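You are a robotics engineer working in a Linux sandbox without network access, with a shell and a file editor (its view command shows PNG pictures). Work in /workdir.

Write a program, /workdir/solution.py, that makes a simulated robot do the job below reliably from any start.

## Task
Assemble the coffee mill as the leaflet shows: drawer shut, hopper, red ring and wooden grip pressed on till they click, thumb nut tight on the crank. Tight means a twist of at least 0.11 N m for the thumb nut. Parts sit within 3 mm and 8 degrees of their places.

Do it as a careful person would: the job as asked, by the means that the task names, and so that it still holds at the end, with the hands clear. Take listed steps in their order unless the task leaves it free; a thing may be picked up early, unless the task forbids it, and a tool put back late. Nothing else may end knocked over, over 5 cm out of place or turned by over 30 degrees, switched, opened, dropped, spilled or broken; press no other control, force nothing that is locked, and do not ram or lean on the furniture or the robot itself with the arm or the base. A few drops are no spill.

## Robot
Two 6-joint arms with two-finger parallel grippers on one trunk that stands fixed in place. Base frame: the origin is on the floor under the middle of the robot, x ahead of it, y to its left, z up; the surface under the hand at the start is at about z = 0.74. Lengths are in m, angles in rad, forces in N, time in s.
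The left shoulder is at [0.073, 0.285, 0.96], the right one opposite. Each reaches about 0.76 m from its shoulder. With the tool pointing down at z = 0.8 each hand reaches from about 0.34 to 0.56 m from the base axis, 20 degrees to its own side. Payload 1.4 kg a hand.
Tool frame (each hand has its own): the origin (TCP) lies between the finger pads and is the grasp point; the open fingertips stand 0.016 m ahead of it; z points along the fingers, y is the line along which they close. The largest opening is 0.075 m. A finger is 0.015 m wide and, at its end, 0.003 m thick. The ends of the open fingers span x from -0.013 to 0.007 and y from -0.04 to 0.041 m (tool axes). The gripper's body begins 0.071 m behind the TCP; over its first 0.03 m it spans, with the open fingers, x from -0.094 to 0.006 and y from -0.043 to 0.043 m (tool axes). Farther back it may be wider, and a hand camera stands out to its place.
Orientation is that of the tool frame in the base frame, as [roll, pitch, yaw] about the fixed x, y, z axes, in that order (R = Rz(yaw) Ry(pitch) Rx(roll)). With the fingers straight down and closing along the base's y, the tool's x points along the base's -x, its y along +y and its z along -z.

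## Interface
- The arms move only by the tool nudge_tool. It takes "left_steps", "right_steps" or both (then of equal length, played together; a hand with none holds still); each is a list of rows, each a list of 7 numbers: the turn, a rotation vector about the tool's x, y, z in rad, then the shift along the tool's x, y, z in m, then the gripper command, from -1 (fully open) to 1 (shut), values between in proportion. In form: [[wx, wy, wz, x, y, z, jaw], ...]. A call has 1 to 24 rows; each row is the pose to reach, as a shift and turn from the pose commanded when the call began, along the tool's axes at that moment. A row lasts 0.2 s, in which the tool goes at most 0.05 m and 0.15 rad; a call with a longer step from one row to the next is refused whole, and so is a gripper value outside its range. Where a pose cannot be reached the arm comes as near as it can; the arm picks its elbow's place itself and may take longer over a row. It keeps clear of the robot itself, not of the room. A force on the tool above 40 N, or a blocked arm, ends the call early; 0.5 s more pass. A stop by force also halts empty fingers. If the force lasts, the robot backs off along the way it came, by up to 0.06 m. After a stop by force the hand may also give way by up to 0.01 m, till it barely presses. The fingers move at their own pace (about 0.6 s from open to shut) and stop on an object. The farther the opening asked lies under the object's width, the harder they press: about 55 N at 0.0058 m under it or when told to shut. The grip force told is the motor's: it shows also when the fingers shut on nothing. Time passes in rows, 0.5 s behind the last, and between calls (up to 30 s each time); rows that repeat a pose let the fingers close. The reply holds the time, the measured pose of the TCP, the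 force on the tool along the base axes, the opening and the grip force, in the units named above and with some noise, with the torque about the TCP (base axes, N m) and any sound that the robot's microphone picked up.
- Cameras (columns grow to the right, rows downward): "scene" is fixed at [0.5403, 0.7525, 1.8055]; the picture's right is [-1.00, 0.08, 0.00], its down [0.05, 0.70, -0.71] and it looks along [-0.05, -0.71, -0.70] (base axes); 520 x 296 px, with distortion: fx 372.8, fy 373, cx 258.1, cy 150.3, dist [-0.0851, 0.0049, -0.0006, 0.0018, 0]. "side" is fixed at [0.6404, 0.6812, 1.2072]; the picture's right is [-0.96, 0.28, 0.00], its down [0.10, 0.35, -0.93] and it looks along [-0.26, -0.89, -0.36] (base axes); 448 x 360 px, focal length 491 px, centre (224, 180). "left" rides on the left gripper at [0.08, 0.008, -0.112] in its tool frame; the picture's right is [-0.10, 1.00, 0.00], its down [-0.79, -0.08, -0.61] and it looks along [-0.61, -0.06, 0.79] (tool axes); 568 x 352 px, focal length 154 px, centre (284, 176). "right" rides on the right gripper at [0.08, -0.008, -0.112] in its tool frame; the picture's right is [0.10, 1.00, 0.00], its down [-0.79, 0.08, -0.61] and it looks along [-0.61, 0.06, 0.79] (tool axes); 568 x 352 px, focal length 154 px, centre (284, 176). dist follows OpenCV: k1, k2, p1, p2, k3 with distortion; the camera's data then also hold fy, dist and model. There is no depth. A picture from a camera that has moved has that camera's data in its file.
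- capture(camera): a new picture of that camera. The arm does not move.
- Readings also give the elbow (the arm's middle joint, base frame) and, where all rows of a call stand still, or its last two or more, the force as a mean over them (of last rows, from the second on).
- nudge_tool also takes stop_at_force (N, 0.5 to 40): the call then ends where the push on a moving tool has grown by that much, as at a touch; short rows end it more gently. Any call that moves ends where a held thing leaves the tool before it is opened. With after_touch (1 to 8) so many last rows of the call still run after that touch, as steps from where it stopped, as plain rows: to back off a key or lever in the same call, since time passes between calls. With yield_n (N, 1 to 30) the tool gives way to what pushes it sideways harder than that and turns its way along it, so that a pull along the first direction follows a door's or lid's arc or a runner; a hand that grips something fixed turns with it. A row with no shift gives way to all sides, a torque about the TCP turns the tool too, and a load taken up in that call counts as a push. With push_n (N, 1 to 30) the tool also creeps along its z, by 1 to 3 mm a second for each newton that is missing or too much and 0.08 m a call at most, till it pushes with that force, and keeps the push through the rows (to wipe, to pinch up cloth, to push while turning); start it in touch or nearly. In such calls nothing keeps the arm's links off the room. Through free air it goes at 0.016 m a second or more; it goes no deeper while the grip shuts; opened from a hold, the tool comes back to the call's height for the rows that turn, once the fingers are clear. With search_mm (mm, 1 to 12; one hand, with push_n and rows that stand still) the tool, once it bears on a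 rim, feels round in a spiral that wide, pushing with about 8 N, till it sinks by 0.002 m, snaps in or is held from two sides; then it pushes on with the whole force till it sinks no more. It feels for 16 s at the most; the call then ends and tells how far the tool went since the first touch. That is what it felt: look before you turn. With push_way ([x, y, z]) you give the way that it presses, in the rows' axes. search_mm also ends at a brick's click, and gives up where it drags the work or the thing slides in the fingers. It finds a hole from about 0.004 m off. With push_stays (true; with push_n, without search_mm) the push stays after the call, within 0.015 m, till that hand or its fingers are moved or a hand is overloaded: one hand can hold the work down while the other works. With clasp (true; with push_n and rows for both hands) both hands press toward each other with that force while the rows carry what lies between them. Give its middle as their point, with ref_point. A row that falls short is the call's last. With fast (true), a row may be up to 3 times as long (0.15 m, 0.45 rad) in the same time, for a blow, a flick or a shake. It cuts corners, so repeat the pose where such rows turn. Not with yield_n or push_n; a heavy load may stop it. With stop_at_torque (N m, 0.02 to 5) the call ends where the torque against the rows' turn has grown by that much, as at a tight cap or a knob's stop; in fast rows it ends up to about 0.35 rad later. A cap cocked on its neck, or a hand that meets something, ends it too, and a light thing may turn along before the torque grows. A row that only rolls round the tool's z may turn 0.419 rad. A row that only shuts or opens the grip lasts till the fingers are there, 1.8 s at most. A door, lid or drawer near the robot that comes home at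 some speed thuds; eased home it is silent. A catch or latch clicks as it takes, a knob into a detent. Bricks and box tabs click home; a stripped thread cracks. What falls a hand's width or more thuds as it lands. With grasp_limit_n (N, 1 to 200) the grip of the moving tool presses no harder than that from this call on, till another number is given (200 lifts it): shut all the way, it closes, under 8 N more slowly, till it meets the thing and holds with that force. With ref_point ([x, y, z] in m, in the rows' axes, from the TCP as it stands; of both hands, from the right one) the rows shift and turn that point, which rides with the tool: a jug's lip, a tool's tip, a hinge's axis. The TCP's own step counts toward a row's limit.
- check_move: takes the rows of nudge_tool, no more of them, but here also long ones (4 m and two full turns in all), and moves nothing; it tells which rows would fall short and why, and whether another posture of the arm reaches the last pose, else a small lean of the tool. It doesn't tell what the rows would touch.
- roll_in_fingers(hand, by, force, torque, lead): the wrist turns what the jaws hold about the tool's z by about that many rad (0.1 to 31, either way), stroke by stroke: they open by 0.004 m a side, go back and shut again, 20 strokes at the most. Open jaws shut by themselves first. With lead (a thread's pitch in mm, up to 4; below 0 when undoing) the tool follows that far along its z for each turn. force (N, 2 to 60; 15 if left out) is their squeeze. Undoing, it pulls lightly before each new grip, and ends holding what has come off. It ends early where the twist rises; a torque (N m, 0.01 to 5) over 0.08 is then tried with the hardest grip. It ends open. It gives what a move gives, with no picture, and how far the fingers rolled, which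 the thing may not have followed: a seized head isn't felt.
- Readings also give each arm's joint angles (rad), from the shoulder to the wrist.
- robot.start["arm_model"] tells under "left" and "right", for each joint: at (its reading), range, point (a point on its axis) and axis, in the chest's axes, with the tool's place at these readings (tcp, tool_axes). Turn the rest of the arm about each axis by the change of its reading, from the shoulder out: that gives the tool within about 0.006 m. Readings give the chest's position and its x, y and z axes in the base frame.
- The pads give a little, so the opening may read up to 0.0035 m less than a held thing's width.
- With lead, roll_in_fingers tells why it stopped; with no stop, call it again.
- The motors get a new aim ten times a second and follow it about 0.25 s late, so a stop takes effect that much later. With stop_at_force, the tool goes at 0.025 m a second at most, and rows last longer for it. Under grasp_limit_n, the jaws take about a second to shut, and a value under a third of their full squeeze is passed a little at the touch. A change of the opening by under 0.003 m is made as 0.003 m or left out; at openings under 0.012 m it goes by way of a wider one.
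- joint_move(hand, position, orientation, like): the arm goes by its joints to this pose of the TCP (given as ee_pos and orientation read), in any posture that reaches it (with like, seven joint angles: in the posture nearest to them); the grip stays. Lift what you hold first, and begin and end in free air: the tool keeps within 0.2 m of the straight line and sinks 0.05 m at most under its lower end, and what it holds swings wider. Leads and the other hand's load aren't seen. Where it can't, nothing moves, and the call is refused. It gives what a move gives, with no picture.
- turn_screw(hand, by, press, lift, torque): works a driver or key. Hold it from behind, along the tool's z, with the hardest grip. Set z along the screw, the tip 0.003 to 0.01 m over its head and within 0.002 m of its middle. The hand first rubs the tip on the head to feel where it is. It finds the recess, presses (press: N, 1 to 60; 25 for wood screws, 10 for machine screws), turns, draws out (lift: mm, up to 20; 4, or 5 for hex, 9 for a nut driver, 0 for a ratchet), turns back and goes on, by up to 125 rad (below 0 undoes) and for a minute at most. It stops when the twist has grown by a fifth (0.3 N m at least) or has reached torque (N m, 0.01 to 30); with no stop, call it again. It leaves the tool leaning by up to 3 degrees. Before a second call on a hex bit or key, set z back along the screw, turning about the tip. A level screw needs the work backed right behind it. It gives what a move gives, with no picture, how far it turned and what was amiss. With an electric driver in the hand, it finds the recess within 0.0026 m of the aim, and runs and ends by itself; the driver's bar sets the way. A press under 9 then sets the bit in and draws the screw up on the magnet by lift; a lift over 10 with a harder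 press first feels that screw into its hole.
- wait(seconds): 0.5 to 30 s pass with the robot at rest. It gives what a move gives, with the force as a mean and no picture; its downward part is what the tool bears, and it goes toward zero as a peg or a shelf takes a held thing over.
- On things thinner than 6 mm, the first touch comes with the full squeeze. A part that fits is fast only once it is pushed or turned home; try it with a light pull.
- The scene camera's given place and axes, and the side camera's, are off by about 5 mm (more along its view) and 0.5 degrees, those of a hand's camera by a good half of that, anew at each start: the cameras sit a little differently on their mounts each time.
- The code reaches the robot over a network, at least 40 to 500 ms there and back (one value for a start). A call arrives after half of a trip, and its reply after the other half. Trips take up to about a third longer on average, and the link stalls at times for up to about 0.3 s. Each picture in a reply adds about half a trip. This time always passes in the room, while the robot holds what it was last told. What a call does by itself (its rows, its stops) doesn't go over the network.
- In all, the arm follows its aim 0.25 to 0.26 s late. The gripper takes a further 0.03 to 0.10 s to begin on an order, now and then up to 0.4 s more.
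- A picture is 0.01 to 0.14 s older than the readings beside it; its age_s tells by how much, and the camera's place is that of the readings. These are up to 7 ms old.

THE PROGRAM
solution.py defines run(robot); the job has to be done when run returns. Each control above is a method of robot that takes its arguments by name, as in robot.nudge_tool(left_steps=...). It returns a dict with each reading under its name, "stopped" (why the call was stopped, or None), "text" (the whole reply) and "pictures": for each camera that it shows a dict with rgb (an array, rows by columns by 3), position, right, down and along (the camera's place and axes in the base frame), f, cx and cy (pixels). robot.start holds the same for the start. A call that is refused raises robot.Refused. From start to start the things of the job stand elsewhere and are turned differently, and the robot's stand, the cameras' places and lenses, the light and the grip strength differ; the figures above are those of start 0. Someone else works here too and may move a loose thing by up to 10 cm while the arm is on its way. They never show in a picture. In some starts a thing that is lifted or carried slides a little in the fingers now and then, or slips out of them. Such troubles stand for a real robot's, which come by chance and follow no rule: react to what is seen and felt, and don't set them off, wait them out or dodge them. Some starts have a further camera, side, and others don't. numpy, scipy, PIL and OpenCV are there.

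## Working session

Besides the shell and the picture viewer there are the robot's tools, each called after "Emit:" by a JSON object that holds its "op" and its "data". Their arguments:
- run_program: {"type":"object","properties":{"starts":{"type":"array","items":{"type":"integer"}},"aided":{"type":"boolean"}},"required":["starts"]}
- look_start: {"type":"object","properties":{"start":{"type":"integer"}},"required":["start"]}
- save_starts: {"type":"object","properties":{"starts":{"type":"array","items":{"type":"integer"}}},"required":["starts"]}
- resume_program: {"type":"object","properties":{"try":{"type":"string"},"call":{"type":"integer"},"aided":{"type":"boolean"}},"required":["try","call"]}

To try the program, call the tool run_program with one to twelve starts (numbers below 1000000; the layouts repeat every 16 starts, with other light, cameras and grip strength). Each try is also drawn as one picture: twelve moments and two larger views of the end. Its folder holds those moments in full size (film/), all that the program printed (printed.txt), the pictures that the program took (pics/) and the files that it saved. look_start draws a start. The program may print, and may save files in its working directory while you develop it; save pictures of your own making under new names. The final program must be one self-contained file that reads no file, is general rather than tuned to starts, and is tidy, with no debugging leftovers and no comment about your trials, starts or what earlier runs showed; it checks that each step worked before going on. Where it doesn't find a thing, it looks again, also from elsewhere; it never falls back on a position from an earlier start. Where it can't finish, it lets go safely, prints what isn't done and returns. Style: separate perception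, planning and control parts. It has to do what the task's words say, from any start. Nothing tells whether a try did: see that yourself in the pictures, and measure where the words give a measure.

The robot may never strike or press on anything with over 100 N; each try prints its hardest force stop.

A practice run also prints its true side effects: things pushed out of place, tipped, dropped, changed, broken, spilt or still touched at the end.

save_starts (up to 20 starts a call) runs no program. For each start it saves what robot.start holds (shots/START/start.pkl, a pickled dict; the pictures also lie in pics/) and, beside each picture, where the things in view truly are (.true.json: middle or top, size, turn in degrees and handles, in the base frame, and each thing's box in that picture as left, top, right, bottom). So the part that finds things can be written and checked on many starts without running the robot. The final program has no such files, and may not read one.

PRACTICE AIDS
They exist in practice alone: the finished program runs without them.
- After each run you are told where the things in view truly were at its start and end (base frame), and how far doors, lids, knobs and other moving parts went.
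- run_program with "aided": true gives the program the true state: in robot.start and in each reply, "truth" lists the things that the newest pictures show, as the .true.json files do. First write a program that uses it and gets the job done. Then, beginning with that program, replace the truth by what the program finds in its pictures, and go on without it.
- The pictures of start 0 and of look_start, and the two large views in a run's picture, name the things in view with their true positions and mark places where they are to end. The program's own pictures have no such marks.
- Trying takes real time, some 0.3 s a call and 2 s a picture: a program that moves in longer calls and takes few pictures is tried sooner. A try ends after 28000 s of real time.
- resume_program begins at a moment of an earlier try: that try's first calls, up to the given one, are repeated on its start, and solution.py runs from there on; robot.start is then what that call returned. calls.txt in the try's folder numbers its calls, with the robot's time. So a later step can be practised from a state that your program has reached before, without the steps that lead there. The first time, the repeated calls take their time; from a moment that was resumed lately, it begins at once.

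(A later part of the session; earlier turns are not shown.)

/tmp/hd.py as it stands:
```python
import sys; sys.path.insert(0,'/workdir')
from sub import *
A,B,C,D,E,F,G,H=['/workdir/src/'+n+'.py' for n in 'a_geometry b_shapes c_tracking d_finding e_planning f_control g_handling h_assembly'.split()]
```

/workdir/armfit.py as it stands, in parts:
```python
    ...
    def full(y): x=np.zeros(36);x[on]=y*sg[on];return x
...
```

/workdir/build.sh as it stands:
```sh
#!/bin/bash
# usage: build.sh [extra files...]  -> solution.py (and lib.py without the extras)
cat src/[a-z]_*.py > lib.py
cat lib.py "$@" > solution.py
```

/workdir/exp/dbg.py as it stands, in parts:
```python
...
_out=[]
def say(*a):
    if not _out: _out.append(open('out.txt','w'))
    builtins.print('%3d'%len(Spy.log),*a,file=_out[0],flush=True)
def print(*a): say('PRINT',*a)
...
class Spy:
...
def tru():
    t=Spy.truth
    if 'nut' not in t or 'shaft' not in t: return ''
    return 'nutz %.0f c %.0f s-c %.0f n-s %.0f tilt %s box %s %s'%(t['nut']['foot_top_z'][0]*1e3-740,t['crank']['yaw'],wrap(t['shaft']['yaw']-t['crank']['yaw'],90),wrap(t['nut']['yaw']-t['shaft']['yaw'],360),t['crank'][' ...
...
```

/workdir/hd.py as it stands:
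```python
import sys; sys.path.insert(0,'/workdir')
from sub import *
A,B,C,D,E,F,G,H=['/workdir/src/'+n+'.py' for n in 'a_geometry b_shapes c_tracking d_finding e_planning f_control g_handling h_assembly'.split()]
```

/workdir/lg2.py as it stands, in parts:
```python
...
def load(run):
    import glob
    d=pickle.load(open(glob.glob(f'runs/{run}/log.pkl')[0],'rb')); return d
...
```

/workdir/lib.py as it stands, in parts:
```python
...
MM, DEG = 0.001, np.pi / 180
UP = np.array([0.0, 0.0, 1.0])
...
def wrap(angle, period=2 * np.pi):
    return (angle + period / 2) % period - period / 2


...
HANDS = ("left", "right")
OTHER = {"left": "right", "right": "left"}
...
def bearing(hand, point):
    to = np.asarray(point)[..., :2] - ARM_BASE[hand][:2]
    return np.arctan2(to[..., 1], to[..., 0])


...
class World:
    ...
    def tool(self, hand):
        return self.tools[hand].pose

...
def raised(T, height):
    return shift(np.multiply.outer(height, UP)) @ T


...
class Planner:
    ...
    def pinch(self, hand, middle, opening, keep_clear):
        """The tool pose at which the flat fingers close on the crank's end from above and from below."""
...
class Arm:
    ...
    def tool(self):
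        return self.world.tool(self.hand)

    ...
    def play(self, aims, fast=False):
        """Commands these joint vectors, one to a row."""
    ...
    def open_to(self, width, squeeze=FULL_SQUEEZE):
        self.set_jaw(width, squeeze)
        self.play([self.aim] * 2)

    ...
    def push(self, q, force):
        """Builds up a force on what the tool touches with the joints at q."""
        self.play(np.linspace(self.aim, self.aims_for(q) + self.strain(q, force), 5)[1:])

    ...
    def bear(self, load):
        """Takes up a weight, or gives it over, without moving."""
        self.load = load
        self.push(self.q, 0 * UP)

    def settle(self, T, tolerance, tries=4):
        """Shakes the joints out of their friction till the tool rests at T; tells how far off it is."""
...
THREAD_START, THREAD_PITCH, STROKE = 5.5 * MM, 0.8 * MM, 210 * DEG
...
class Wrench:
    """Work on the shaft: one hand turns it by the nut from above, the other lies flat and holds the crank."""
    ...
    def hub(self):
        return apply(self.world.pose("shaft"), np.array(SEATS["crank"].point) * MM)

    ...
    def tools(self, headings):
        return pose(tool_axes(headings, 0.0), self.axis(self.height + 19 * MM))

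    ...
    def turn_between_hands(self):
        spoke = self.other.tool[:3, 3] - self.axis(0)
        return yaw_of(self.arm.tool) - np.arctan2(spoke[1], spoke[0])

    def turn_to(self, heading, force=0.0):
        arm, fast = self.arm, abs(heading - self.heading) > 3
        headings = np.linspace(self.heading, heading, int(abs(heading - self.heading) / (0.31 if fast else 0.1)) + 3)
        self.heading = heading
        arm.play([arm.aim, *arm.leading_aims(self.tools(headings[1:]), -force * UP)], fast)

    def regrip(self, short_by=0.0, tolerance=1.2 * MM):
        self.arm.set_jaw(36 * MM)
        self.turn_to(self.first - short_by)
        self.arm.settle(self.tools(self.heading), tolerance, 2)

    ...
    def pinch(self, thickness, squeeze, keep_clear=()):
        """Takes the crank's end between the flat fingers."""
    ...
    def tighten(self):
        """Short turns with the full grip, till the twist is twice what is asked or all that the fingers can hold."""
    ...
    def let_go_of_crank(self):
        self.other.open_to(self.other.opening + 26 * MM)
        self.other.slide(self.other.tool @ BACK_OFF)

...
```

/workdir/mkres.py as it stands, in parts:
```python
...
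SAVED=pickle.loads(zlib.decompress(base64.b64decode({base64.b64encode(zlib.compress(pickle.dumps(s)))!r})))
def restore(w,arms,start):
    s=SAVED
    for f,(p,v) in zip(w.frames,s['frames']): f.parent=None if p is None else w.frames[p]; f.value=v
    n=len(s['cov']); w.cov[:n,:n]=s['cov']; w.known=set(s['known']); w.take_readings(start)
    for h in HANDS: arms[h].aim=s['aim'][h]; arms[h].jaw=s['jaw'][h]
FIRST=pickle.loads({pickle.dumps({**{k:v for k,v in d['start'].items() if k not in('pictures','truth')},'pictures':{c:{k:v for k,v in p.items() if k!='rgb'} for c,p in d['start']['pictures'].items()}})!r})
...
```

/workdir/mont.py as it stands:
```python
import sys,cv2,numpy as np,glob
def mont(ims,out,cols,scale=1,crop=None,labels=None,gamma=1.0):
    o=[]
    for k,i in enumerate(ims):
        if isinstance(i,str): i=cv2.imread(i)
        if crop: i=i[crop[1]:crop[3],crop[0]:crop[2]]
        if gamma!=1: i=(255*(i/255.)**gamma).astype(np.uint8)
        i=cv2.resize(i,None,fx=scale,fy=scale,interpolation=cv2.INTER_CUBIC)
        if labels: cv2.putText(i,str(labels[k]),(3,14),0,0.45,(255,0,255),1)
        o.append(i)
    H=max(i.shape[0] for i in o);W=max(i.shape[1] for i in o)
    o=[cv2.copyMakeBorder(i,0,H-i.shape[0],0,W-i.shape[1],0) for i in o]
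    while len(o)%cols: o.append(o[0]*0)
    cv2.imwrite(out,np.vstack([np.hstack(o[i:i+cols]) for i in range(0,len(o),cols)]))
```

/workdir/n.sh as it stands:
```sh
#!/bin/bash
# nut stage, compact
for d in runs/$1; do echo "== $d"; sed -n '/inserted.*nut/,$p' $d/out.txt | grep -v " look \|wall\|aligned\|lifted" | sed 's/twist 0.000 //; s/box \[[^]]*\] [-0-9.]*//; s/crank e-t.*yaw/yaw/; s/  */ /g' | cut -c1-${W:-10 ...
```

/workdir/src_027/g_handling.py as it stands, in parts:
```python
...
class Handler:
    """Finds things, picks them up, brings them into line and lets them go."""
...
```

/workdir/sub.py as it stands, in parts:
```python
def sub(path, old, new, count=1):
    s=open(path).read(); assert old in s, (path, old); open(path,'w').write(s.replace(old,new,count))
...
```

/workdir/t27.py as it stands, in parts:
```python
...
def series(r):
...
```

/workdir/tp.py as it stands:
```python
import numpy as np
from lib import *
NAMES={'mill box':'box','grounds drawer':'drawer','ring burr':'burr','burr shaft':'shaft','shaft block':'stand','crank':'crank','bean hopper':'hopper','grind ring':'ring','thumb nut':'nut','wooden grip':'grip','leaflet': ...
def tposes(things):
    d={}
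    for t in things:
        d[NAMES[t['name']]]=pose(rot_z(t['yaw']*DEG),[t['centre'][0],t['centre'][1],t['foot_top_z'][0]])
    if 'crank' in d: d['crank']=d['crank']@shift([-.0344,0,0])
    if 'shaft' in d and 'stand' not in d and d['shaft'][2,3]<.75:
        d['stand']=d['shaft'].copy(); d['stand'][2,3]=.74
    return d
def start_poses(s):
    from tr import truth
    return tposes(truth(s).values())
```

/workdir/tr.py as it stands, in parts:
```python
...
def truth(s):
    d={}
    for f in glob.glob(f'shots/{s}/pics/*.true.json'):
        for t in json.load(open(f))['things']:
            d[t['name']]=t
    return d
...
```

```bash
cd /workdir
cat mkres.py; cat exp/p1.py | head -40; W=90 ./n.sh 029_start28 | sed -n '5,26p'; W=90 ./n.sh 029_start33 | sed -n '5,28p'
```

```text
import sys,pickle,base64,zlib
from lg2 import *
run,call=sys.argv[1],int(sys.argv[2]); d=load(run)
i=max(k for k in caps(d) if k<=call)
s=dict(d['log'][i]['world']); cmd={h:read_pose(d['start'],h) for h in HANDS}; jaw={h:-1. for h in HANDS}
if len(sys.argv)>3:
    g={'pickle':pickle}; exec(open(sys.argv[3]).read(),g); cmd={h:forward(h,g['SAVED']['aim'][h]) for h in HANDS}
for l in d['log'][:call]:
    for h in HANDS:
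        if h+'_steps' in l['args']:
            r=l['args'][h+'_steps'][-1]; cmd[h]=cmd[h]@pose(rot_exp(r[:3]),r[3:6]); jaw[h]=r[6]
            if l['reply']['stopped']: cmd[h]=read_pose(l['reply'],h)
s.update(aim={h:inverse(h,cmd[h]) for h in HANDS},jaw=jaw)
open('exp/res.py','w').write(f'''
import base64,zlib
SAVED=pickle.loads(zlib.decompress(base64.b64decode({base64.b64encode(zlib.compress(pickle.dumps(s)))!r})))
def restore(w,arms,start):
    s=SAVED
    for f,(p,v) in zip(w.frames,s['frames']): f.parent=None if p is None else w.frames[p]; f.value=v
    n=len(s['cov']); w.cov[:n,:n]=s['cov']; w.known=set(s['known']); w.take_readings(start)
    for h in HANDS: arms[h].aim=s['aim'][h]; arms[h].jaw=s['jaw'][h]
FIRST=pickle.loads({pickle.dumps({**{k:v for k,v in d['start'].items() if k not in('pictures','truth')},'pictures':{c:{k:v for k,v in p.items() if k!='rgb'} for c,p in d['start']['pictures'].items()}})!r})
''')
print('snapshot',i,{h:difference(cmd[h],read_pose([l for l in d['log'][:call] if l['call']!='capture'][-1]['reply'],h))*1e3 for h in HANDS})

def run(robot):
    spy=Spy(robot)
    try:
        start=dict(spy.wait(seconds=.5)); start['pictures']={h:spy.capture(camera=h)['pictures'][h] for h in HANDS}
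        world=World(start); Spy.world=world; arms={}
        for h in HANDS: arms[h]=Arm(spy,world,h,arms)
        arm=arms['left']; arm.aim=np.array(AIM)
        def log(tag):
            r=world.readings; say(tag,'Mz %.2f Fz %.0f w %.1f z %.1f'%(r['left_wrist_torque'][2],r['left_wrist_force'][2],arm.opening*1e3,arm.tool[2,3]*1e3),tru(),'s',Spy.truth['shaft']['yaw'],Spy.truth['shaft']['foot_top_z'][0])
        arm.droop=np.array(DROOP); T=arm.tool; arm.open_to(0); log('closed'); a=0
        for F in (0,10,20,30):
            T1=twisted(T,np.r_[0,0,0,0,0,-a])
            for f in np.arange(max(F-10,0),F+1,5): arm.push(arm.joints_for(T1),-f*UP)
            log('F%d'%F)
            for k in range(2 if F==0 else 5):
                arm.play(arm.leading_aims([twisted(T,np.r_[0,0,0,0,0,-a-d*DEG]) for d in (2.5,5)],-F*UP)); a+=5*DEG; log('  %d'%(a/DEG))
        arm.push(arm.joints_for(twisted(T,np.r_[0,0,0,0,0,-a])),0*UP); arm.open_to(.044); log('open')
    except BaseException: say(traceback.format_exc())
395 crank -55.6 nutz 174 c -55 s-c 0 n-s 88 tilt 10 yaw -1 tilt 9/10 foot 147
405 pinch left w 24.2 nutz 174 c -55 s-c 0 n-s 88 tilt 8 
405 catch_crank left w 24.2 nutz 174 c -55 s-c 0 n-s 88 tilt 8 
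407 Mz 0.03 nutz 174 c -55 s-c 0 n-s -121 tilt 8 oz 1.1 ow 24.2 tb 85.6
409 Mz 0.04 nutz 173 c -55 s-c 0 n-s 31 tilt 9 oz 0.6 ow 24.1 tb 85.6
411 Mz 0.01 nutz 173 c -55 s-c 0 n-s -179 tilt 9 oz 0.3 ow 24.1 tb 85.5
413 Mz 0.00 nutz 172 c -54 s-c 0 n-s -28 tilt 9 oz 0.2 ow 24.1 tb 85.7
416 Mz 0.12 nutz 172 c -56 s-c 1 n-s 125 tilt 8 oz 1.1 ow 24.1 tb 86.6
418 Mz 0.11 nutz 171 c -56 s-c 1 n-s -85 tilt 6 oz 3.3 ow 24.1 tb 86.6
420 Mz 0.08 nutz 171 c -56 s-c 1 n-s 71 tilt 4 oz 5.2 ow 24.1 tb 87.0
422 Mz 0.16 nutz 170 c -56 s-c 1 n-s -136 tilt 2 oz 7.2 ow 24.2 tb 87.5
424 Mz 0.17 nutz 170 c -58 s-c 0 n-s 46 tilt 1 oz 9.5 ow 24.1 tb 89.2
425 run_down left w 24.1 nutz 170 c -58 s-c 1 n-s 45 tilt 1 
429 Mz 0.33 nutz 170 c -59 s-c 1 n-s 45 tilt 1 oz 9.3 ow 24.1 tb -108.6
430 Mz 0.14 nutz 170 c -59 s-c -4 n-s 45 tilt 1 oz 9.2 ow 24.1 tb -112.5
431 Mz 0.19 nutz 170 c -59 s-c -13 n-s 45 tilt 1 oz 9.1 ow 24.1 tb 238.0
432 Mz 0.29 nutz 170 c -59 s-c -17 n-s 45 tilt 1 oz 9.2 ow 24.1 tb 234.4
433 Mz 0.35 nutz 170 c -60 s-c -19 n-s 45 tilt 1 oz 9.3 ow 24.1 tb 230.9
433 tighten left w 24.1 nutz 170 c -60 s-c -19 n-s 45 tilt 1 
434 back Mz -0.07 tb 233.3 nutz 170 c -56 s-c -20 n-s 46 tilt 1 
436 back Mz -0.07 tb -119.2 nutz 170 c -56 s-c -19 n-s 53 tilt 0 
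437 back Mz -0.03 tb -111.5 nutz 170 c -56 s-c -17 n-s 59 tilt 0 
461 crank 86.8 nutz 174 c 87 s-c -1 n-s 29 tilt 10 yaw -0 tilt 9/10 foot 147
471 pinch right w 24.5 nutz 174 c 88 s-c -1 n-s 29 tilt 10 
471 catch_crank right w 24.5 nutz 174 c 88 s-c -1 n-s 29 tilt 10 
473 Mz 0.04 nutz 174 c 88 s-c -2 n-s -179 tilt 10 oz 0.1 ow 24.4 tb 35.7
475 Mz 0.03 nutz 173 c 88 s-c -2 n-s -27 tilt 10 oz -0.1 ow 24.4 tb 35.8
477 Mz 0.06 nutz 173 c 88 s-c -1 n-s 124 tilt 10 oz -0.3 ow 24.4 tb 35.6
479 Mz 0.12 nutz 172 c 87 s-c 0 n-s -84 tilt 10 oz -0.3 ow 24.4 tb 36.7
481 Mz 0.04 nutz 172 c 86 s-c 0 n-s 92 tilt 9 oz 1.5 ow 24.5 tb 37.0
483 Mz 0.12 nutz 171 c 85 s-c 0 n-s -113 tilt 7 oz 3.1 ow 24.5 tb 37.9
485 Mz 0.11 nutz 171 c 85 s-c 0 n-s 40 tilt 6 oz 4.6 ow 24.6 tb 38.0
487 Mz 0.09 nutz 170 c 85 s-c 0 n-s -168 tilt 4 oz 7.2 ow 24.6 tb 38.1
489 Mz 0.12 nutz 170 c 85 s-c 0 n-s -5 tilt 2 oz 9.3 ow 24.5 tb 38.1
491 Mz 0.20 nutz 170 c 84 s-c -2 n-s -21 tilt 1 oz 9.8 ow 24.5 tb 39.5
494 Mz 0.19 nutz 170 c 83 s-c -8 n-s -21 tilt 1 oz 9.9 ow 24.5 tb 40.3
496 run_down right w 24.5 nutz 170 c 84 s-c -8 n-s -21 tilt 1 
499 Mz 0.18 nutz 170 c 84 s-c -8 n-s -21 tilt 1 oz 9.9 ow 24.4 tb -159.4
500 Mz 0.21 nutz 170 c 84 s-c -10 n-s -21 tilt 1 oz 10.0 ow 24.4 tb -163.0
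501 Mz 0.22 nutz 170 c 84 s-c -13 n-s -21 tilt 1 oz 10.0 ow 24.4 tb -166.7
502 Mz 0.31 nutz 170 c 83 s-c -15 n-s -21 tilt 1 oz 10.0 ow 24.4 tb -170.3
503 Mz 0.28 nutz 170 c 83 s-c -16 n-s -21 tilt 1 oz 10.1 ow 24.4 tb -173.9
504 Mz 0.30 nutz 170 c 82 s-c -17 n-s -21 tilt 1 oz 9.9 ow 24.4 tb -177.2
505 Mz 0.38 nutz 170 c 81 s-c -18 n-s -21 tilt 1 oz 10.0 ow 24.4 tb -180.0
505 tighten right w 24.4 nutz 170 c 81 s-c -18 n-s -21 tilt 1 
506 back Mz -0.12 tb -177.1 nutz 170 c 84 s-c -18 n-s -20 tilt 1 
```

```bash
cd /workdir && sed -n '/^class Handler/,/def take_stock/p' src/g_handling.py | head -30; cat > exp/wr.py <<'EOF'

def run(robot):
    spy=Spy(robot)
    try:
        now=robot.start; spy.start=FIRST; handler=Handler(spy); world=handler.world
        restore(world,handler.arms,now)
        W=Wrench.__new__(Wrench); W.handler,W.world,W.planner=handler,world,handler.planner
        hand=min(HANDS,key=lambda h:world.tool(h)[2,2]); W.arm,W.other=handler.arms[hand],handler.arms[OTHER[hand]]
        W.first=bearing(hand,W.hub())+STROKE/2; W.heading=W.first; W.height=0.; W.backstop=W.other.tool; W.other.squeeze=20
        W.arm.droop=W.arm.aim-W.arm.q; W.other.droop=SAVED['droop'][OTHER[hand]]
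        def log(tag):
            r=world.readings; say('L',tag,'Mz %.2f'%r[hand+'_wrist_torque'][2],tru().split(' box')[0][9:],'oz %.1f F %.1f'%((W.other.tool[2,3]-W.hub()[2])*1e3,r[OTHER[hand]+'_wrist_force'][2]),'g %.0f'%r[hand+'_grip_force'],'tb %.1f'%(wrap(W.turn_between_hands())/DEG))
        experiment(W,W.arm,W.other,log)
    except BaseException: say(traceback.format_exc())
EOF
cat > exp/x1.py <<'EOF'

def experiment(W,arm,other,log):
    log('start'); W.regrip(); arm.open_to(0,24)
    for k in range(4): W.turn_to(W.heading-6*DEG); log('seat')
    W.tighten(); log('tight')
    W.turn_to(W.heading+4*DEG); arm.open_to(.036); log('open')
    W.turn_to(W.first-STROKE); arm.settle(W.tools(W.heading),1.2*MM,2)
    other.settle(raised(other.tool,1.5*MM),.3*MM,2); log('unloaded')
    for g in (3,5,8,12,16,22,30,40):
        if W.heading>W.first-30*DEG:
            arm.open_to(.036); W.turn_to(W.first-STROKE); arm.settle(W.tools(W.heading),1.2*MM,2)
        arm.open_to(0,g); arm.play([arm.aim]*4)
        for k in range(3): W.turn_to(W.heading+8*DEG); log('back %d'%g)
EOF
python - <<'EOF'
from hd import *
sub('mkres.py',"jaw=jaw)\n","jaw=jaw,droop={h:d['marks']['put the grip on']['arms'][h][1] for h in HANDS})\n")
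EOF
python - <<'EOF'
from lg2 import *
d=load('029_start33')
for c in range(486,493): print(c+1,d['log'][c]['call'],[ (k,len(v)) for k,v in d['log'][c]['args'].items() if 'steps' in k])
EOF
sed -n 488,492p runs/029_start33/calls.txt | cut -c1-100; python mkres.py 029_start33 490 && ./build.sh exp/dbg.py exp/res.py exp/wr.py exp/x1.py
```

```text
class Handler:
    """Finds things, picks them up, brings them into line and lets them go."""

    def __init__(self, robot):
        self.world = World(robot.start)
        self.lookout, self.planner = Lookout(robot, self.world), Planner(self.world)
        self.arms = {}
        for hand in HANDS:
            self.arms[hand] = Arm(robot, self.world, hand, self.arms)
        self.first_views = [View(name, picture, robot.start) for name, picture in robot.start["pictures"].items()]
        self.held = None

    def look(self, *cameras):
        """Follows the things. If one seems gone, looks again with all cameras, and goes on only if it is still there."""
        world, lookout = self.world, self.lookout
        places = {name: world.pose(name) for name in world.loose() if name in world.known}
        views = lookout.look(*cameras)
        if doubted := [name for name in places if name not in world.known]:
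            more = views + lookout.shoot(*(name for name in world.cameras if name not in cameras))
            lookout.review(more)
            lookout.locate(more, PLAIN)
            for name in doubted:
                if name not in world.known or is_displaced(name, world.pose(name), places[name]):
                    raise Setback("the %s isn't where it was" % name)
        return views

    def travel(self, arm, q, opening=None):
        if opening is not None and abs(arm.opening - opening) > 2 * MM:
            arm.open_to(opening)
        load = self.held.name if self.held and self.held.arm is arm else None
487 nudge_tool [('right_steps', 14)]
488 nudge_tool [('right_steps', 14)]
489 nudge_tool [('right_steps', 14)]
490 nudge_tool [('right_steps', 14)]
491 nudge_tool [('right_steps', 14)]
492 nudge_tool [('right_steps', 14)]
493 nudge_tool [('right_steps', 15)]
488 1066.5 s nudge_tool
489 1070.7 s nudge_tool
490 1074.3 s nudge_tool
491 1078.4 s nudge_tool
492 1081.8 s nudge_tool
snapshot 466 {'left': array([ -0.76,   1.63, -12.33,  49.64,   7.  ,  17.16]), 'right': array([-0.21,  0.33,  1.81,  5.9 , -2.68, 12.64])}
```

Emit:
{"op": "resume_program", "data": {"try": "029_start33", "call": 490, "aided": true}}

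```text
start 33: the program ran to its end; ended at 1074 s after 0 calls; force stops 0; side effects: mill crank is still touched; picture: runs/030_start33/film.png
truly, at the start (base frame, m): mill box middle [0.549, 0.094, 0.788], turned 108.0 degrees; grounds drawer middle [0.624, 0.373, 0.762], turned -154.0 degrees; ring burr middle [0.397, 0.391, 0.75], turned -4.0 degrees; burr shaft middle [0.503, 0.229, 0.807], turned -124.0 degrees; crank middle [0.545, -0.169, 0.752], turned -102.0 degrees; bean hopper middle [0.399, 0.238, 0.77], turned -175.0 degrees; grind ring middle [0.682, 0.218, 0.747], turned -58.0 degrees; thumb nut middle [0.497, -0.124, 0.749], turned 78.0 degrees; wooden grip middle [0.367, 0.121, 0.758], turned 4.0 degrees; shaft block middle [0.503, 0.229, 0.751], turned -124.0 degrees
truly, at the end (base frame, m): mill box middle [0.303, 0.001, 0.788], turned 45.0 degrees; grounds drawer middle [0.318, -0.013, 0.772], turned 45.0 degrees; ring burr middle [0.303, 0.001, 0.834], turned -134.0 degrees; burr shaft middle [0.302, 0.002, 0.86], turned 85.0 degrees; crank middle [0.305, 0.036, 0.911], turned 85.0 degrees; bean hopper middle [0.303, 0.001, 0.855], turned 45.0 degrees; grind ring middle [0.302, 0.002, 0.893], turned -169.0 degrees; thumb nut middle [0.302, 0.002, 0.92], turned 80.0 degrees; wooden grip middle [0.367, 0.121, 0.758], turned 4.0 degrees; shaft block middle [0.501, 0.229, 0.751], turned -124.0 degrees
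```

```bash
cd /workdir; tail -8 runs/030_start33/out.txt
```

```text
  File "solution.py", line 1921, in __init__
    self.first_views = [View(name, picture, robot.start) for name, picture in robot.start["pictures"].items()]
                        ~~~~^^^^^^^^^^^^^^^^^^^^^^^^^^^^
  File "solution.py", line 537, in __init__
    self.image = picture["rgb"].astype(np.float32)
                 ~~~~~~~^^^^^^^
KeyError: 'rgb'
```

```bash
cd /workdir && python - <<'EOF'
from hd import *
sub('exp/wr.py',"now=robot.start; spy.start=FIRST;","[p.update(rgb=np.full((40,40,3),99,np.uint8)) for p in FIRST['pictures'].values()]; now=robot.start; spy.start=FIRST;")
EOF
./build.sh exp/dbg.py exp/res.py exp/wr.py exp/x1.py && cat > dry5.py <<'EOF'
import numpy as np, solution as S, sys
from lg2 import load
d=load(sys.argv[1]); rep=dict(d['log'][int(sys.argv[2])-1]['reply'])
class Fake:
    Refused=RuntimeError; start=rep
    def nudge_tool(s,**k): return rep
    wait=nudge_tool
S._out.append(open('v/dry5.txt','w')); S.run(Fake())
EOF
timeout 100 python dry5.py 029_start33 490; head -3 v/dry5.txt; tail -4 v/dry5.txt
```

```text
  0 L start Mz -0.06 c 85 s-c 0 n-s -5 tilt 1 oz 9.5 F 3.4 g 0 tb -113.2
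  5 L seat Mz -0.06 c 85 s-c 0 n-s -5 tilt 1 oz 9.5 F 3.4 g 0 tb -113.2
  6 L seat Mz -0.06 c 85 s-c 0 n-s -5 tilt 1 oz 9.5 F 3.4 g 0 tb -113.2
  File "/workdir/solution.py", line 2380, in tighten
    raise Setback("the nut doesn't get tight")
solution.Setback: the nut doesn't get tight
```

Emit:
{"op": "resume_program", "data": {"try": "029_start33", "call": 490, "aided": true}}

```text
start 33: the program ran to its end; ended at 1174 s after 61 calls; force stops 0; side effects: mill crank is still touched; mill nut is still touched; picture: runs/031_start33/film.png
truly, at the start (base frame, m): mill box middle [0.549, 0.094, 0.788], turned 108.0 degrees; grounds drawer middle [0.624, 0.373, 0.762], turned -154.0 degrees; ring burr middle [0.397, 0.391, 0.75], turned -4.0 degrees; burr shaft middle [0.503, 0.229, 0.807], turned -124.0 degrees; crank middle [0.545, -0.169, 0.752], turned -102.0 degrees; bean hopper middle [0.399, 0.238, 0.77], turned -175.0 degrees; grind ring middle [0.682, 0.218, 0.747], turned -58.0 degrees; thumb nut middle [0.497, -0.124, 0.749], turned 78.0 degrees; wooden grip middle [0.367, 0.121, 0.758], turned 4.0 degrees; shaft block middle [0.503, 0.229, 0.751], turned -124.0 degrees
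truly, at the end (base frame, m): mill box middle [0.303, 0.001, 0.788], turned 45.0 degrees; grounds drawer middle [0.318, -0.013, 0.772], turned 45.0 degrees; ring burr middle [0.303, 0.001, 0.834], turned -134.0 degrees; burr shaft middle [0.303, 0.002, 0.86], turned 98.0 degrees; crank middle [0.305, 0.036, 0.912], turned 86.0 degrees; bean hopper middle [0.303, 0.001, 0.855], turned 45.0 degrees; grind ring middle [0.303, 0.002, 0.893], turned -155.0 degrees; thumb nut middle [0.303, 0.002, 0.92], turned 175.0 degrees; wooden grip middle [0.367, 0.121, 0.758], turned 4.0 degrees; shaft block middle [0.501, 0.229, 0.751], turned -124.0 degrees
```

```bash
cd /workdir; cat > l.sh <<'EOF'
#!/bin/bash
d=$(ls -d runs/* | tail -1); echo $d; sed 's/twist 0.000 //; s/box \[[^]]*\] [-0-9.]*//; s/nutz 170//; s/^ *[0-9]* L//; s/  */ /g' $d/out.txt | cut -c1-${W:-110}
EOF
chmod +x l.sh; ./l.sh
```

```text
runs/031_start33
 start Mz -0.03 c 85 s-c 0 n-s -5 tilt 1 oz 9.2 F 3.7 g 0 tb -113.2
 seat Mz 0.05 c 85 s-c 0 n-s -10 tilt 1 oz 9.4 F 3.9 g 23 tb -118.2
 seat Mz 0.03 c 85 s-c 0 n-s -16 tilt 1 oz 9.4 F 2.7 g 23 tb -124.4
 seat Mz 0.14 c 85 s-c 0 n-s -22 tilt 1 oz 9.5 F 2.7 g 23 tb -130.0
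 seat Mz 0.18 c 85 s-c -1 n-s -21 tilt 1 oz 9.6 F 2.5 g 24 tb -135.4
 11 Mz 0.20 c 84 s-c -2 n-s -21 tilt 1 oz 9.9 ow 24.5 tb -159.6
 12 Mz 0.30 c 84 s-c -5 n-s -21 tilt 1 oz 10.0 ow 24.5 tb -163.0
 13 Mz 0.33 c 83 s-c -8 n-s -21 tilt 1 oz 10.0 ow 24.5 tb -166.8
 13 tighten right w 24.5 c 83 s-c -8 n-s -21 tilt 1 
 tight Mz 0.33 c 83 s-c -8 n-s -21 tilt 1 oz 10.0 F 3.3 g 60 tb -166.8
 open Mz -0.02 c 84 s-c -8 n-s -21 tilt 1 oz 9.9 F 2.9 g 0 tb -165.3
 unloaded Mz -0.02 c 85 s-c -7 n-s -21 tilt 0 oz 11.3 F -0.4 g 0 tb 37.6
 back 3 Mz -0.06 c 85 s-c -7 n-s -14 tilt 0 oz 11.4 F -0.7 g 6 tb 45.2
 back 3 Mz -0.06 c 85 s-c -7 n-s -9 tilt 0 oz 11.4 F 0.8 g 6 tb 53.2
 back 3 Mz -0.06 c 85 s-c -7 n-s -9 tilt 0 oz 11.4 F 0.4 g 4 tb 61.2
 back 5 Mz -0.07 c 85 s-c -7 n-s -9 tilt 0 oz 11.4 F -0.3 g 4 tb 69.0
 back 5 Mz -0.04 c 85 s-c -7 n-s -9 tilt 0 oz 11.4 F -0.5 g 4 tb 77.0
 back 5 Mz -0.13 c 85 s-c -7 n-s -9 tilt 0 oz 11.4 F 0.7 g 6 tb 85.0
 back 8 Mz -0.06 c 86 s-c -8 n-s -9 tilt 0 oz 11.5 F 0.1 g 7 tb 93.0
 back 8 Mz -0.08 c 86 s-c -8 n-s -9 tilt 0 oz 11.5 F -0.2 g 6 tb 101.2
 back 8 Mz -0.03 c 86 s-c -8 n-s -9 tilt 0 oz 11.5 F 0.1 g 4 tb 109.1
 back 12 Mz -0.12 c 86 s-c -8 n-s -8 tilt 0 oz 11.5 F -0.3 g 10 tb 116.6
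 back 12 Mz -0.14 c 86 s-c -7 n-s -9 tilt 0 oz 11.8 F -0.1 g 11 tb 124.5
 back 12 Mz -0.08 c 86 s-c -7 n-s -1 tilt 0 oz 11.8 F 0.3 g 11 tb 132.7
 back 16 Mz -0.05 c 86 s-c -3 n-s 4 tilt 0 oz 11.8 F 0.0 g 18 tb 141.0
 back 16 Mz -0.04 c 86 s-c 2 n-s 7 tilt 0 oz 11.9 F -1.0 g 17 tb 149.0
 back 16 Mz -0.04 c 86 s-c 4 n-s 13 tilt 0 oz 11.9 F 0.6 g 17 tb 156.9
 back 22 Mz -0.02 c 86 s-c 10 n-s 15 tilt 0 oz 11.9 F -0.6 g 23 tb 165.0
 back 22 Mz -0.04 c 86 s-c 12 n-s 20 tilt 0 oz 11.8 F 0.6 g 23 tb 172.7
 back 22 Mz -0.06 c 86 s-c 12 n-s 29 tilt 0 oz 11.9 F -0.3 g 23 tb -179.2
 back 30 Mz 0.01 c 86 s-c 12 n-s 37 tilt 0 oz 11.9 F -0.3 g 29 tb -170.8
 back 30 Mz -0.06 c 86 s-c 12 n-s 45 tilt 0 oz 11.9 F 0.5 g 30 tb -163.3
 back 30 Mz -0.01 c 86 s-c 12 n-s 53 tilt 0 oz 11.9 F -1.6 g 29 tb -154.9
 back 40 Mz -0.07 c 86 s-c 12 n-s 61 tilt 0 oz 11.9 F 0.0 g 36 tb -147.0
 back 40 Mz -0.01 c 86 s-c 12 n-s 69 tilt 0 oz 11.9 F -0.5 g 36 tb -139.0
 back 40 Mz -0.05 c 86 s-c 12 n-s 77 tilt 0 oz 11.9 F 1.0 g 36 tb -131.1
```

```bash
cd /workdir; cat > exp/x2.py <<'EOF'

def ladder(W,arm,other,log):
    W.turn_to(W.heading+3*DEG); arm.open_to(.036); log('open')
    W.turn_to(W.first-STROKE); arm.settle(W.tools(W.heading),1.2*MM,2)
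    T=other.tool; T[2,3]=W.hub()[2]+11*MM
    other.settle(T,.3*MM,2); log('unloaded')
    ns=lambda: Spy.truth['nut']['yaw']-Spy.truth['shaft']['yaw']
    n0=ns()
    for g in (4,8,12,16,22,30,40,55):
        arm.open_to(0,g); arm.play([arm.aim]*4)
        for k in range(4): W.turn_to(W.heading+6*DEG); log('back %d'%g)
        if wrap(ns()-n0,360)>8: break
def experiment(W,arm,other,log):
    log('start'); W.regrip(); arm.open_to(0)
    W.turn_to(W.heading-18*DEG)
    for k in range(12):
        W.turn_to(W.heading-4*DEG); log('seat')
        if wrap(Spy.truth['shaft']['yaw']-Spy.truth['crank']['yaw'],90)<-18.5: break
    ladder(W,arm,other,log)
EOF
./build.sh exp/dbg.py exp/res.py exp/wr.py exp/x2.py && timeout 100 python dry5.py 029_start33 490; tail -1 v/dry5.txt
```

```text
 73 L back 55 Mz -0.06 c 85 s-c 0 n-s -5 tilt 1 oz 9.5 F 3.4 g 0 tb -113.2
```

Emit:
{"op": "resume_program", "data": {"try": "029_start33", "call": 490, "aided": true}}

```text
start 33: the program ran to its end; ended at 1120 s after 23 calls; force stops 0; side effects: mill crank is still touched; mill nut is still touched; picture: runs/032_start33/film.png
truly, at the start (base frame, m): mill box middle [0.549, 0.094, 0.788], turned 108.0 degrees; grounds drawer middle [0.624, 0.373, 0.762], turned -154.0 degrees; ring burr middle [0.397, 0.391, 0.75], turned -4.0 degrees; burr shaft middle [0.503, 0.229, 0.807], turned -124.0 degrees; crank middle [0.545, -0.169, 0.752], turned -102.0 degrees; bean hopper middle [0.399, 0.238, 0.77], turned -175.0 degrees; grind ring middle [0.682, 0.218, 0.747], turned -58.0 degrees; thumb nut middle [0.497, -0.124, 0.749], turned 78.0 degrees; wooden grip middle [0.367, 0.121, 0.758], turned 4.0 degrees; shaft block middle [0.503, 0.229, 0.751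], turned -124.0 degrees
truly, at the end (base frame, m): mill box middle [0.303, 0.001, 0.788], turned 45.0 degrees; grounds drawer middle [0.318, -0.013, 0.772], turned 45.0 degrees; ring burr middle [0.303, 0.001, 0.834], turned -134.0 degrees; burr shaft middle [0.303, 0.001, 0.86], turned 69.0 degrees; crank middle [0.306, 0.036, 0.912], turned 84.0 degrees; bean hopper middle [0.303, 0.001, 0.855], turned 45.0 degrees; grind ring middle [0.303, 0.002, 0.893], turned 176.0 degrees; thumb nut middle [0.302, 0.002, 0.92], turned 66.0 degrees; wooden grip middle [0.367, 0.121, 0.758], turned 4.0 degrees; shaft block middle [0.501, 0.229, 0.751], turned -124.0 degrees
```

```bash
cd /workdir; ./l.sh
```

```text
runs/032_start33
 start Mz -0.03 c 85 s-c 0 n-s -5 tilt 1 oz 9.2 F 3.7 g 0 tb -113.2
 seat Mz 0.24 c 83 s-c -2 n-s -21 tilt 1 oz 9.7 F 2.5 g 60 tb -131.4
 seat Mz 0.26 c 83 s-c -6 n-s -21 tilt 1 oz 9.7 F 2.9 g 60 tb -135.1
 seat Mz 0.25 c 83 s-c -9 n-s -22 tilt 1 oz 9.9 F 2.9 g 60 tb -138.9
 seat Mz 0.25 c 83 s-c -13 n-s -22 tilt 1 oz 9.8 F 2.2 g 60 tb -142.5
 seat Mz 0.27 c 82 s-c -16 n-s -21 tilt 1 oz 9.9 F 3.4 g 60 tb -145.3
 seat Mz 0.34 c 81 s-c -19 n-s -21 tilt 1 oz 10.0 F 3.6 g 60 tb -148.0
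 open Mz 0.01 c 82 s-c -18 n-s -22 tilt 1 oz 10.3 F 3.3 g 0 tb -148.1
 unloaded Mz 0.01 c 84 s-c -17 n-s -22 tilt 0 oz 11.4 F -0.4 g 0 tb 38.7
 back 4 Mz -0.12 c 84 s-c -17 n-s -18 tilt 0 oz 11.4 F -0.3 g 7 tb 44.4
 back 4 Mz -0.05 c 84 s-c -17 n-s -12 tilt 0 oz 11.5 F -0.6 g 6 tb 50.5
 back 4 Mz -0.01 c 84 s-c -16 n-s -8 tilt 0 oz 11.5 F -0.4 g 7 tb 56.1
 back 4 Mz -0.05 c 84 s-c -15 n-s -3 tilt 0 oz 11.5 F 0.2 g 6 tb 62.1
```

```bash
cd /workdir; cat > exp/x3.py <<'EOF'

def experiment(W,arm,other,log):
    log('start'); W.regrip(); arm.open_to(0,40)
    other.push(other.q,-10*UP); log('lean')
    for k in range(12):
        W.turn_to(W.heading-5*DEG); log('seat')
    arm.play([arm.aim]*20); log('held')
    for k in range(2):
        W.turn_to(W.heading-30*DEG); log('long')
    W.turn_to(W.heading+2*DEG); arm.open_to(.036); log('open')
    other.bear(0); log('bear'); W.let_go_of_crank(); log('gone')
EOF
./build.sh exp/dbg.py exp/res.py exp/wr.py exp/x3.py && timeout 100 python dry5.py 029_start33 490; tail -1 v/dry5.txt
```

```text
 25 L gone Mz -0.06 c 85 s-c 0 n-s -5 tilt 1 oz 9.5 F 3.4 g 0 tb -113.2
```

Emit:
{"op": "resume_program", "data": {"try": "029_start33", "call": 490, "aided": true}}

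```text
start 33: the program ran to its end; ended at 1116 s after 25 calls; force stops 0; side effects: none; picture: runs/033_start33/film.png
truly, at the start (base frame, m): mill box middle [0.549, 0.094, 0.788], turned 108.0 degrees; grounds drawer middle [0.624, 0.373, 0.762], turned -154.0 degrees; ring burr middle [0.397, 0.391, 0.75], turned -4.0 degrees; burr shaft middle [0.503, 0.229, 0.807], turned -124.0 degrees; crank middle [0.545, -0.169, 0.752], turned -102.0 degrees; bean hopper middle [0.399, 0.238, 0.77], turned -175.0 degrees; grind ring middle [0.682, 0.218, 0.747], turned -58.0 degrees; thumb nut middle [0.497, -0.124, 0.749], turned 78.0 degrees; wooden grip middle [0.367, 0.121, 0.758], turned 4.0 degrees; shaft block middle [0.503, 0.229, 0.751], turned -124.0 degrees
truly, at the end (base frame, m): mill box middle [0.303, 0.001, 0.788], turned 45.0 degrees; grounds drawer middle [0.317, -0.013, 0.772], turned 45.0 degrees; ring burr middle [0.303, 0.001, 0.834], turned -134.0 degrees; burr shaft middle [0.303, 0.002, 0.86], turned 79.0 degrees; crank middle [0.307, 0.036, 0.912], turned 82.0 degrees; bean hopper middle [0.303, 0.001, 0.855], turned 45.0 degrees; grind ring middle [0.303, 0.002, 0.893], turned -175.0 degrees; thumb nut middle [0.303, 0.002, 0.92], turned 58.0 degrees; wooden grip middle [0.367, 0.121, 0.758], turned 4.0 degrees; shaft block middle [0.501, 0.229, 0.751], turned -124.0 degrees
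```

```bash
cd /workdir; ./l.sh
```

```text
runs/033_start33
 start Mz -0.03 c 85 s-c 0 n-s -5 tilt 1 oz 9.2 F 3.7 g 0 tb -113.2
 lean Mz 0.00 c 85 s-c 0 n-s -5 tilt 2 oz 7.1 F 8.8 g 34 tb -112.1
 seat Mz 0.04 c 85 s-c 0 n-s -9 tilt 2 oz 7.0 F 7.9 g 35 tb -116.2
 seat Mz 0.13 c 85 s-c 0 n-s -14 tilt 2 oz 7.0 F 7.4 g 35 tb -121.4
 seat Mz 0.11 c 85 s-c 0 n-s -19 tilt 2 oz 6.9 F 9.2 g 35 tb -126.3
 seat Mz 0.21 c 84 s-c 0 n-s -22 tilt 2 oz 7.0 F 9.2 g 35 tb -129.8
 seat Mz 0.25 c 83 s-c -1 n-s -21 tilt 2 oz 6.9 F 8.4 g 36 tb -133.5
 seat Mz 0.25 c 83 s-c -1 n-s -21 tilt 2 oz 6.9 F 8.7 g 36 tb -138.8
 seat Mz 0.16 c 83 s-c -1 n-s -22 tilt 2 oz 6.9 F 9.1 g 36 tb -144.3
 seat Mz 0.11 c 83 s-c -1 n-s -22 tilt 2 oz 6.9 F 8.9 g 34 tb -149.2
 seat Mz 0.10 c 83 s-c -2 n-s -21 tilt 2 oz 6.9 F 8.3 g 34 tb -154.3
 seat Mz 0.18 c 83 s-c -2 n-s -21 tilt 2 oz 6.9 F 8.1 g 33 tb -158.8
 seat Mz 0.22 c 83 s-c -2 n-s -21 tilt 2 oz 6.9 F 7.9 g 33 tb -163.6
 seat Mz 0.20 c 83 s-c -2 n-s -22 tilt 2 oz 6.9 F 9.0 g 33 tb -168.1
 held Mz 0.13 c 83 s-c -3 n-s -21 tilt 2 oz 6.9 F 8.4 g 34 tb -168.7
 long Mz 0.10 c 82 s-c -3 n-s -21 tilt 2 oz 6.8 F 8.7 g 34 tb 161.6
 long Mz 0.29 c 82 s-c -4 n-s -21 tilt 2 oz 6.7 F 9.3 g 36 tb 133.0
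 open Mz -0.03 c 82 s-c -4 n-s -21 tilt 2 oz 6.7 F 9.2 g 0 tb 132.8
 bear Mz 0.03 c 82 s-c -3 n-s -22 tilt 1 oz 10.1 F 0.2 g 0 tb 132.8
 25 let_go_of_crank right w 50.4 c 82 s-c -3 n-s -21 tilt 1 
 gone Mz 0.03 c 82 s-c -3 n-s -21 tilt 1 oz 21.9 F 0.2 g 0 tb 131.6
```

```bash
cd /workdir; sed -i 's/arm.open_to(0,40)/arm.open_to(0)/; s/for k in range(12):/for k in range(14):/' exp/x3.py && ./build.sh exp/dbg.py exp/res.py exp/wr.py exp/x3.py
```

```text
(no output)
```

Emit:
{"op": "resume_program", "data": {"try": "029_start33", "call": 490, "aided": true}}

```text
start 33: the program ran to its end; ended at 1118 s after 27 calls; force stops 0; side effects: none; picture: runs/034_start33/film.png
truly, at the start (base frame, m): mill box middle [0.549, 0.094, 0.788], turned 108.0 degrees; grounds drawer middle [0.624, 0.373, 0.762], turned -154.0 degrees; ring burr middle [0.397, 0.391, 0.75], turned -4.0 degrees; burr shaft middle [0.503, 0.229, 0.807], turned -124.0 degrees; crank middle [0.545, -0.169, 0.752], turned -102.0 degrees; bean hopper middle [0.399, 0.238, 0.77], turned -175.0 degrees; grind ring middle [0.682, 0.218, 0.747], turned -58.0 degrees; thumb nut middle [0.497, -0.124, 0.749], turned 78.0 degrees; wooden grip middle [0.367, 0.121, 0.758], turned 4.0 degrees; shaft block middle [0.503, 0.229, 0.751], turned -124.0 degrees
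truly, at the end (base frame, m): mill box middle [0.303, 0.001, 0.788], turned 45.0 degrees; grounds drawer middle [0.317, -0.013, 0.772], turned 45.0 degrees; ring burr middle [0.303, 0.001, 0.834], turned -134.0 degrees; burr shaft middle [0.303, 0.001, 0.86], turned 55.0 degrees; crank middle [0.312, 0.034, 0.912], turned 75.0 degrees; bean hopper middle [0.302, 0.001, 0.856], turned 47.0 degrees; grind ring middle [0.303, 0.001, 0.893], turned 170.0 degrees; thumb nut middle [0.303, 0.001, 0.92], turned 33.0 degrees; wooden grip middle [0.367, 0.121, 0.758], turned 4.0 degrees; shaft block middle [0.501, 0.229, 0.751], turned -124.0 degrees
```

```bash
cd /workdir; ./l.sh; python - <<'EOF'
from t27 import *
for f in sorted(glob.glob('runs/02[79]*')):
    R,e=series(f[5:]); print(int(R[:,11].max()),end=' ')
EOF
```

```text
runs/034_start33
 start Mz -0.03 c 85 s-c 0 n-s -5 tilt 1 oz 9.2 F 3.7 g 0 tb -113.2
 lean Mz 0.00 c 85 s-c 0 n-s -5 tilt 2 oz 7.2 F 8.0 g 59 tb -112.0
 seat Mz 0.17 c 85 s-c 0 n-s -9 tilt 2 oz 6.9 F 8.1 g 60 tb -116.1
 seat Mz 0.08 c 85 s-c 0 n-s -14 tilt 2 oz 6.9 F 7.5 g 60 tb -121.4
 seat Mz 0.15 c 85 s-c 0 n-s -19 tilt 2 oz 6.9 F 8.7 g 60 tb -126.0
 seat Mz 0.31 c 84 s-c -1 n-s -21 tilt 2 oz 7.0 F 9.1 g 60 tb -129.3
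 10 >> heard: pop
 seat Mz 0.32 c 80 s-c -1 n-s -22 tilt 2 oz 6.7 F 8.4 g 60 tb -130.2
 seat Mz 0.34 c 76 s-c -1 n-s -22 tilt 3 oz 5.5 F 7.8 g 60 tb -132.3
 seat Mz 0.45 c 74 s-c -4 n-s -21 tilt 3 oz 5.4 F 8.8 g 60 tb -136.0
 seat Mz 0.41 c 73 s-c -7 n-s -21 tilt 3 oz 5.4 F 7.2 g 60 tb -140.0
 seat Mz 0.45 c 71 s-c -9 n-s -22 tilt 4 oz 5.1 F 8.3 g 60 tb -143.6
 15 >> heard: pop
 seat Mz 0.42 c 69 s-c -11 n-s -22 tilt 5 oz 4.8 F 8.6 g 60 tb -147.8
 16 >> heard: snap
 seat Mz 0.46 c 69 s-c -13 n-s -22 tilt 5 oz 4.2 F 8.9 g 60 tb -152.2
 seat Mz 0.36 c 69 s-c -14 n-s -22 tilt 5 oz 4.1 F 8.4 g 61 tb -157.7
 seat Mz 0.25 c 69 s-c -14 n-s -21 tilt 5 oz 3.8 F 7.9 g 60 tb -163.3
 seat Mz 0.21 c 70 s-c -15 n-s -21 tilt 5 oz 3.9 F 7.9 g 60 tb -169.0
 held Mz 0.18 c 71 s-c -16 n-s -21 tilt 5 oz 3.8 F 8.5 g 60 tb -169.5
 long Mz 0.53 c 69 s-c -19 n-s -21 tilt 6 oz 3.5 F 7.1 g 60 tb 165.5
 long Mz 0.32 c 70 s-c -20 n-s -22 tilt 6 oz 3.0 F 8.0 g 60 tb 133.4
 open Mz 0.01 c 75 s-c -21 n-s -21 tilt 5 oz 3.0 F 8.6 g 0 tb 129.4
 bear Mz -0.01 c 76 s-c -21 n-s -21 tilt 5 oz 6.0 F 0.9 g 0 tb 128.6
 27 let_go_of_crank right w 50.3 c 75 s-c -20 n-s -22 tilt 0 
 gone Mz 0.04 c 75 s-c -20 n-s -22 tilt 0 oz 16.6 F -1.9 g 0 tb 124.6
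60 52 59 52 56 51 55 60 54 55 52 58 58 59 52 60 
```

```bash
cd /workdir; grep -l "pop" runs/*/out.txt; grep -ho "heard: .*" runs/02[1-9]*/out.txt | cut -c1-30 | sort | uniq -c; python - <<'EOF'
import re
from lg2 import *
for r in ('029_start22','029_start28','029_start29','029_start33'):
    d=load(r); txt=open('runs/'+r+'/out.txt').read(); h=re.findall(r'PICK nut (\w+)',txt)[-1]; o=OTHER[h]
    cs=[int(x) for x in re.findall(r'(\d+) +twist',txt)][2:]; cs=cs[:10]+cs[10:][::max(1,len(cs[10:])//3)]
    print(r,'holder Fz',[round(d['log'][c-1]['reply'][o+'_wrist_force'][2]) for c in cs],'turn F',[[round(x) for x in d['log'][c-1]['reply'][h+'_wrist_force']] for c in cs[-3:]])
    snaps=[(i,round(max(l['reply'][k+'_wrist_force'][2] for k in HANDS))) for i,l in enumerate(d['log']) if 'snap' in l['reply']['text']]; print('  snaps',snaps)
EOF
```

```text
runs/020_start10/out.txt
runs/034_start33/out.txt
     92 heard: snap
      1 heard: thud
      1 heard: thud / stopped in row 5
029_start22 holder Fz [0, 0, 1, 0, 0, 2, 3, 4, 4, 3, 2, 3, 2, 4] turn F [[2, -2, 0], [2, -1, 1], [-1, 1, 0]]
  snaps [(258, 16), (310, 16), (535, 0)]
029_start28 holder Fz [1, 1, 1, 1, 2, 3, 4, 3, 3, 3, 3, 3, 3, 3] turn F [[-2, 2, 1], [-2, 2, 0], [-1, 2, 0]]
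  snaps [(254, 17), (298, 17), (512, -1)]
029_start29 holder Fz [1, 1, 1, 1, 3, 3, 4, 3, 2, 1, 2, 2, 2, 2] turn F [[2, 2, 1], [-2, -3, 0], [-3, -3, 1]]
  snaps [(271, 20), (343, 18), (552, 1)]
029_start33 holder Fz [0, 1, 0, 0, 2, 4, 4, 4, 3, 3, 3, 4, 4, 3] turn F [[-2, -2, 0], [-2, -5, 0], [-2, -3, 0]]
  snaps [(293, 16), (369, 17), (561, 1)]
```

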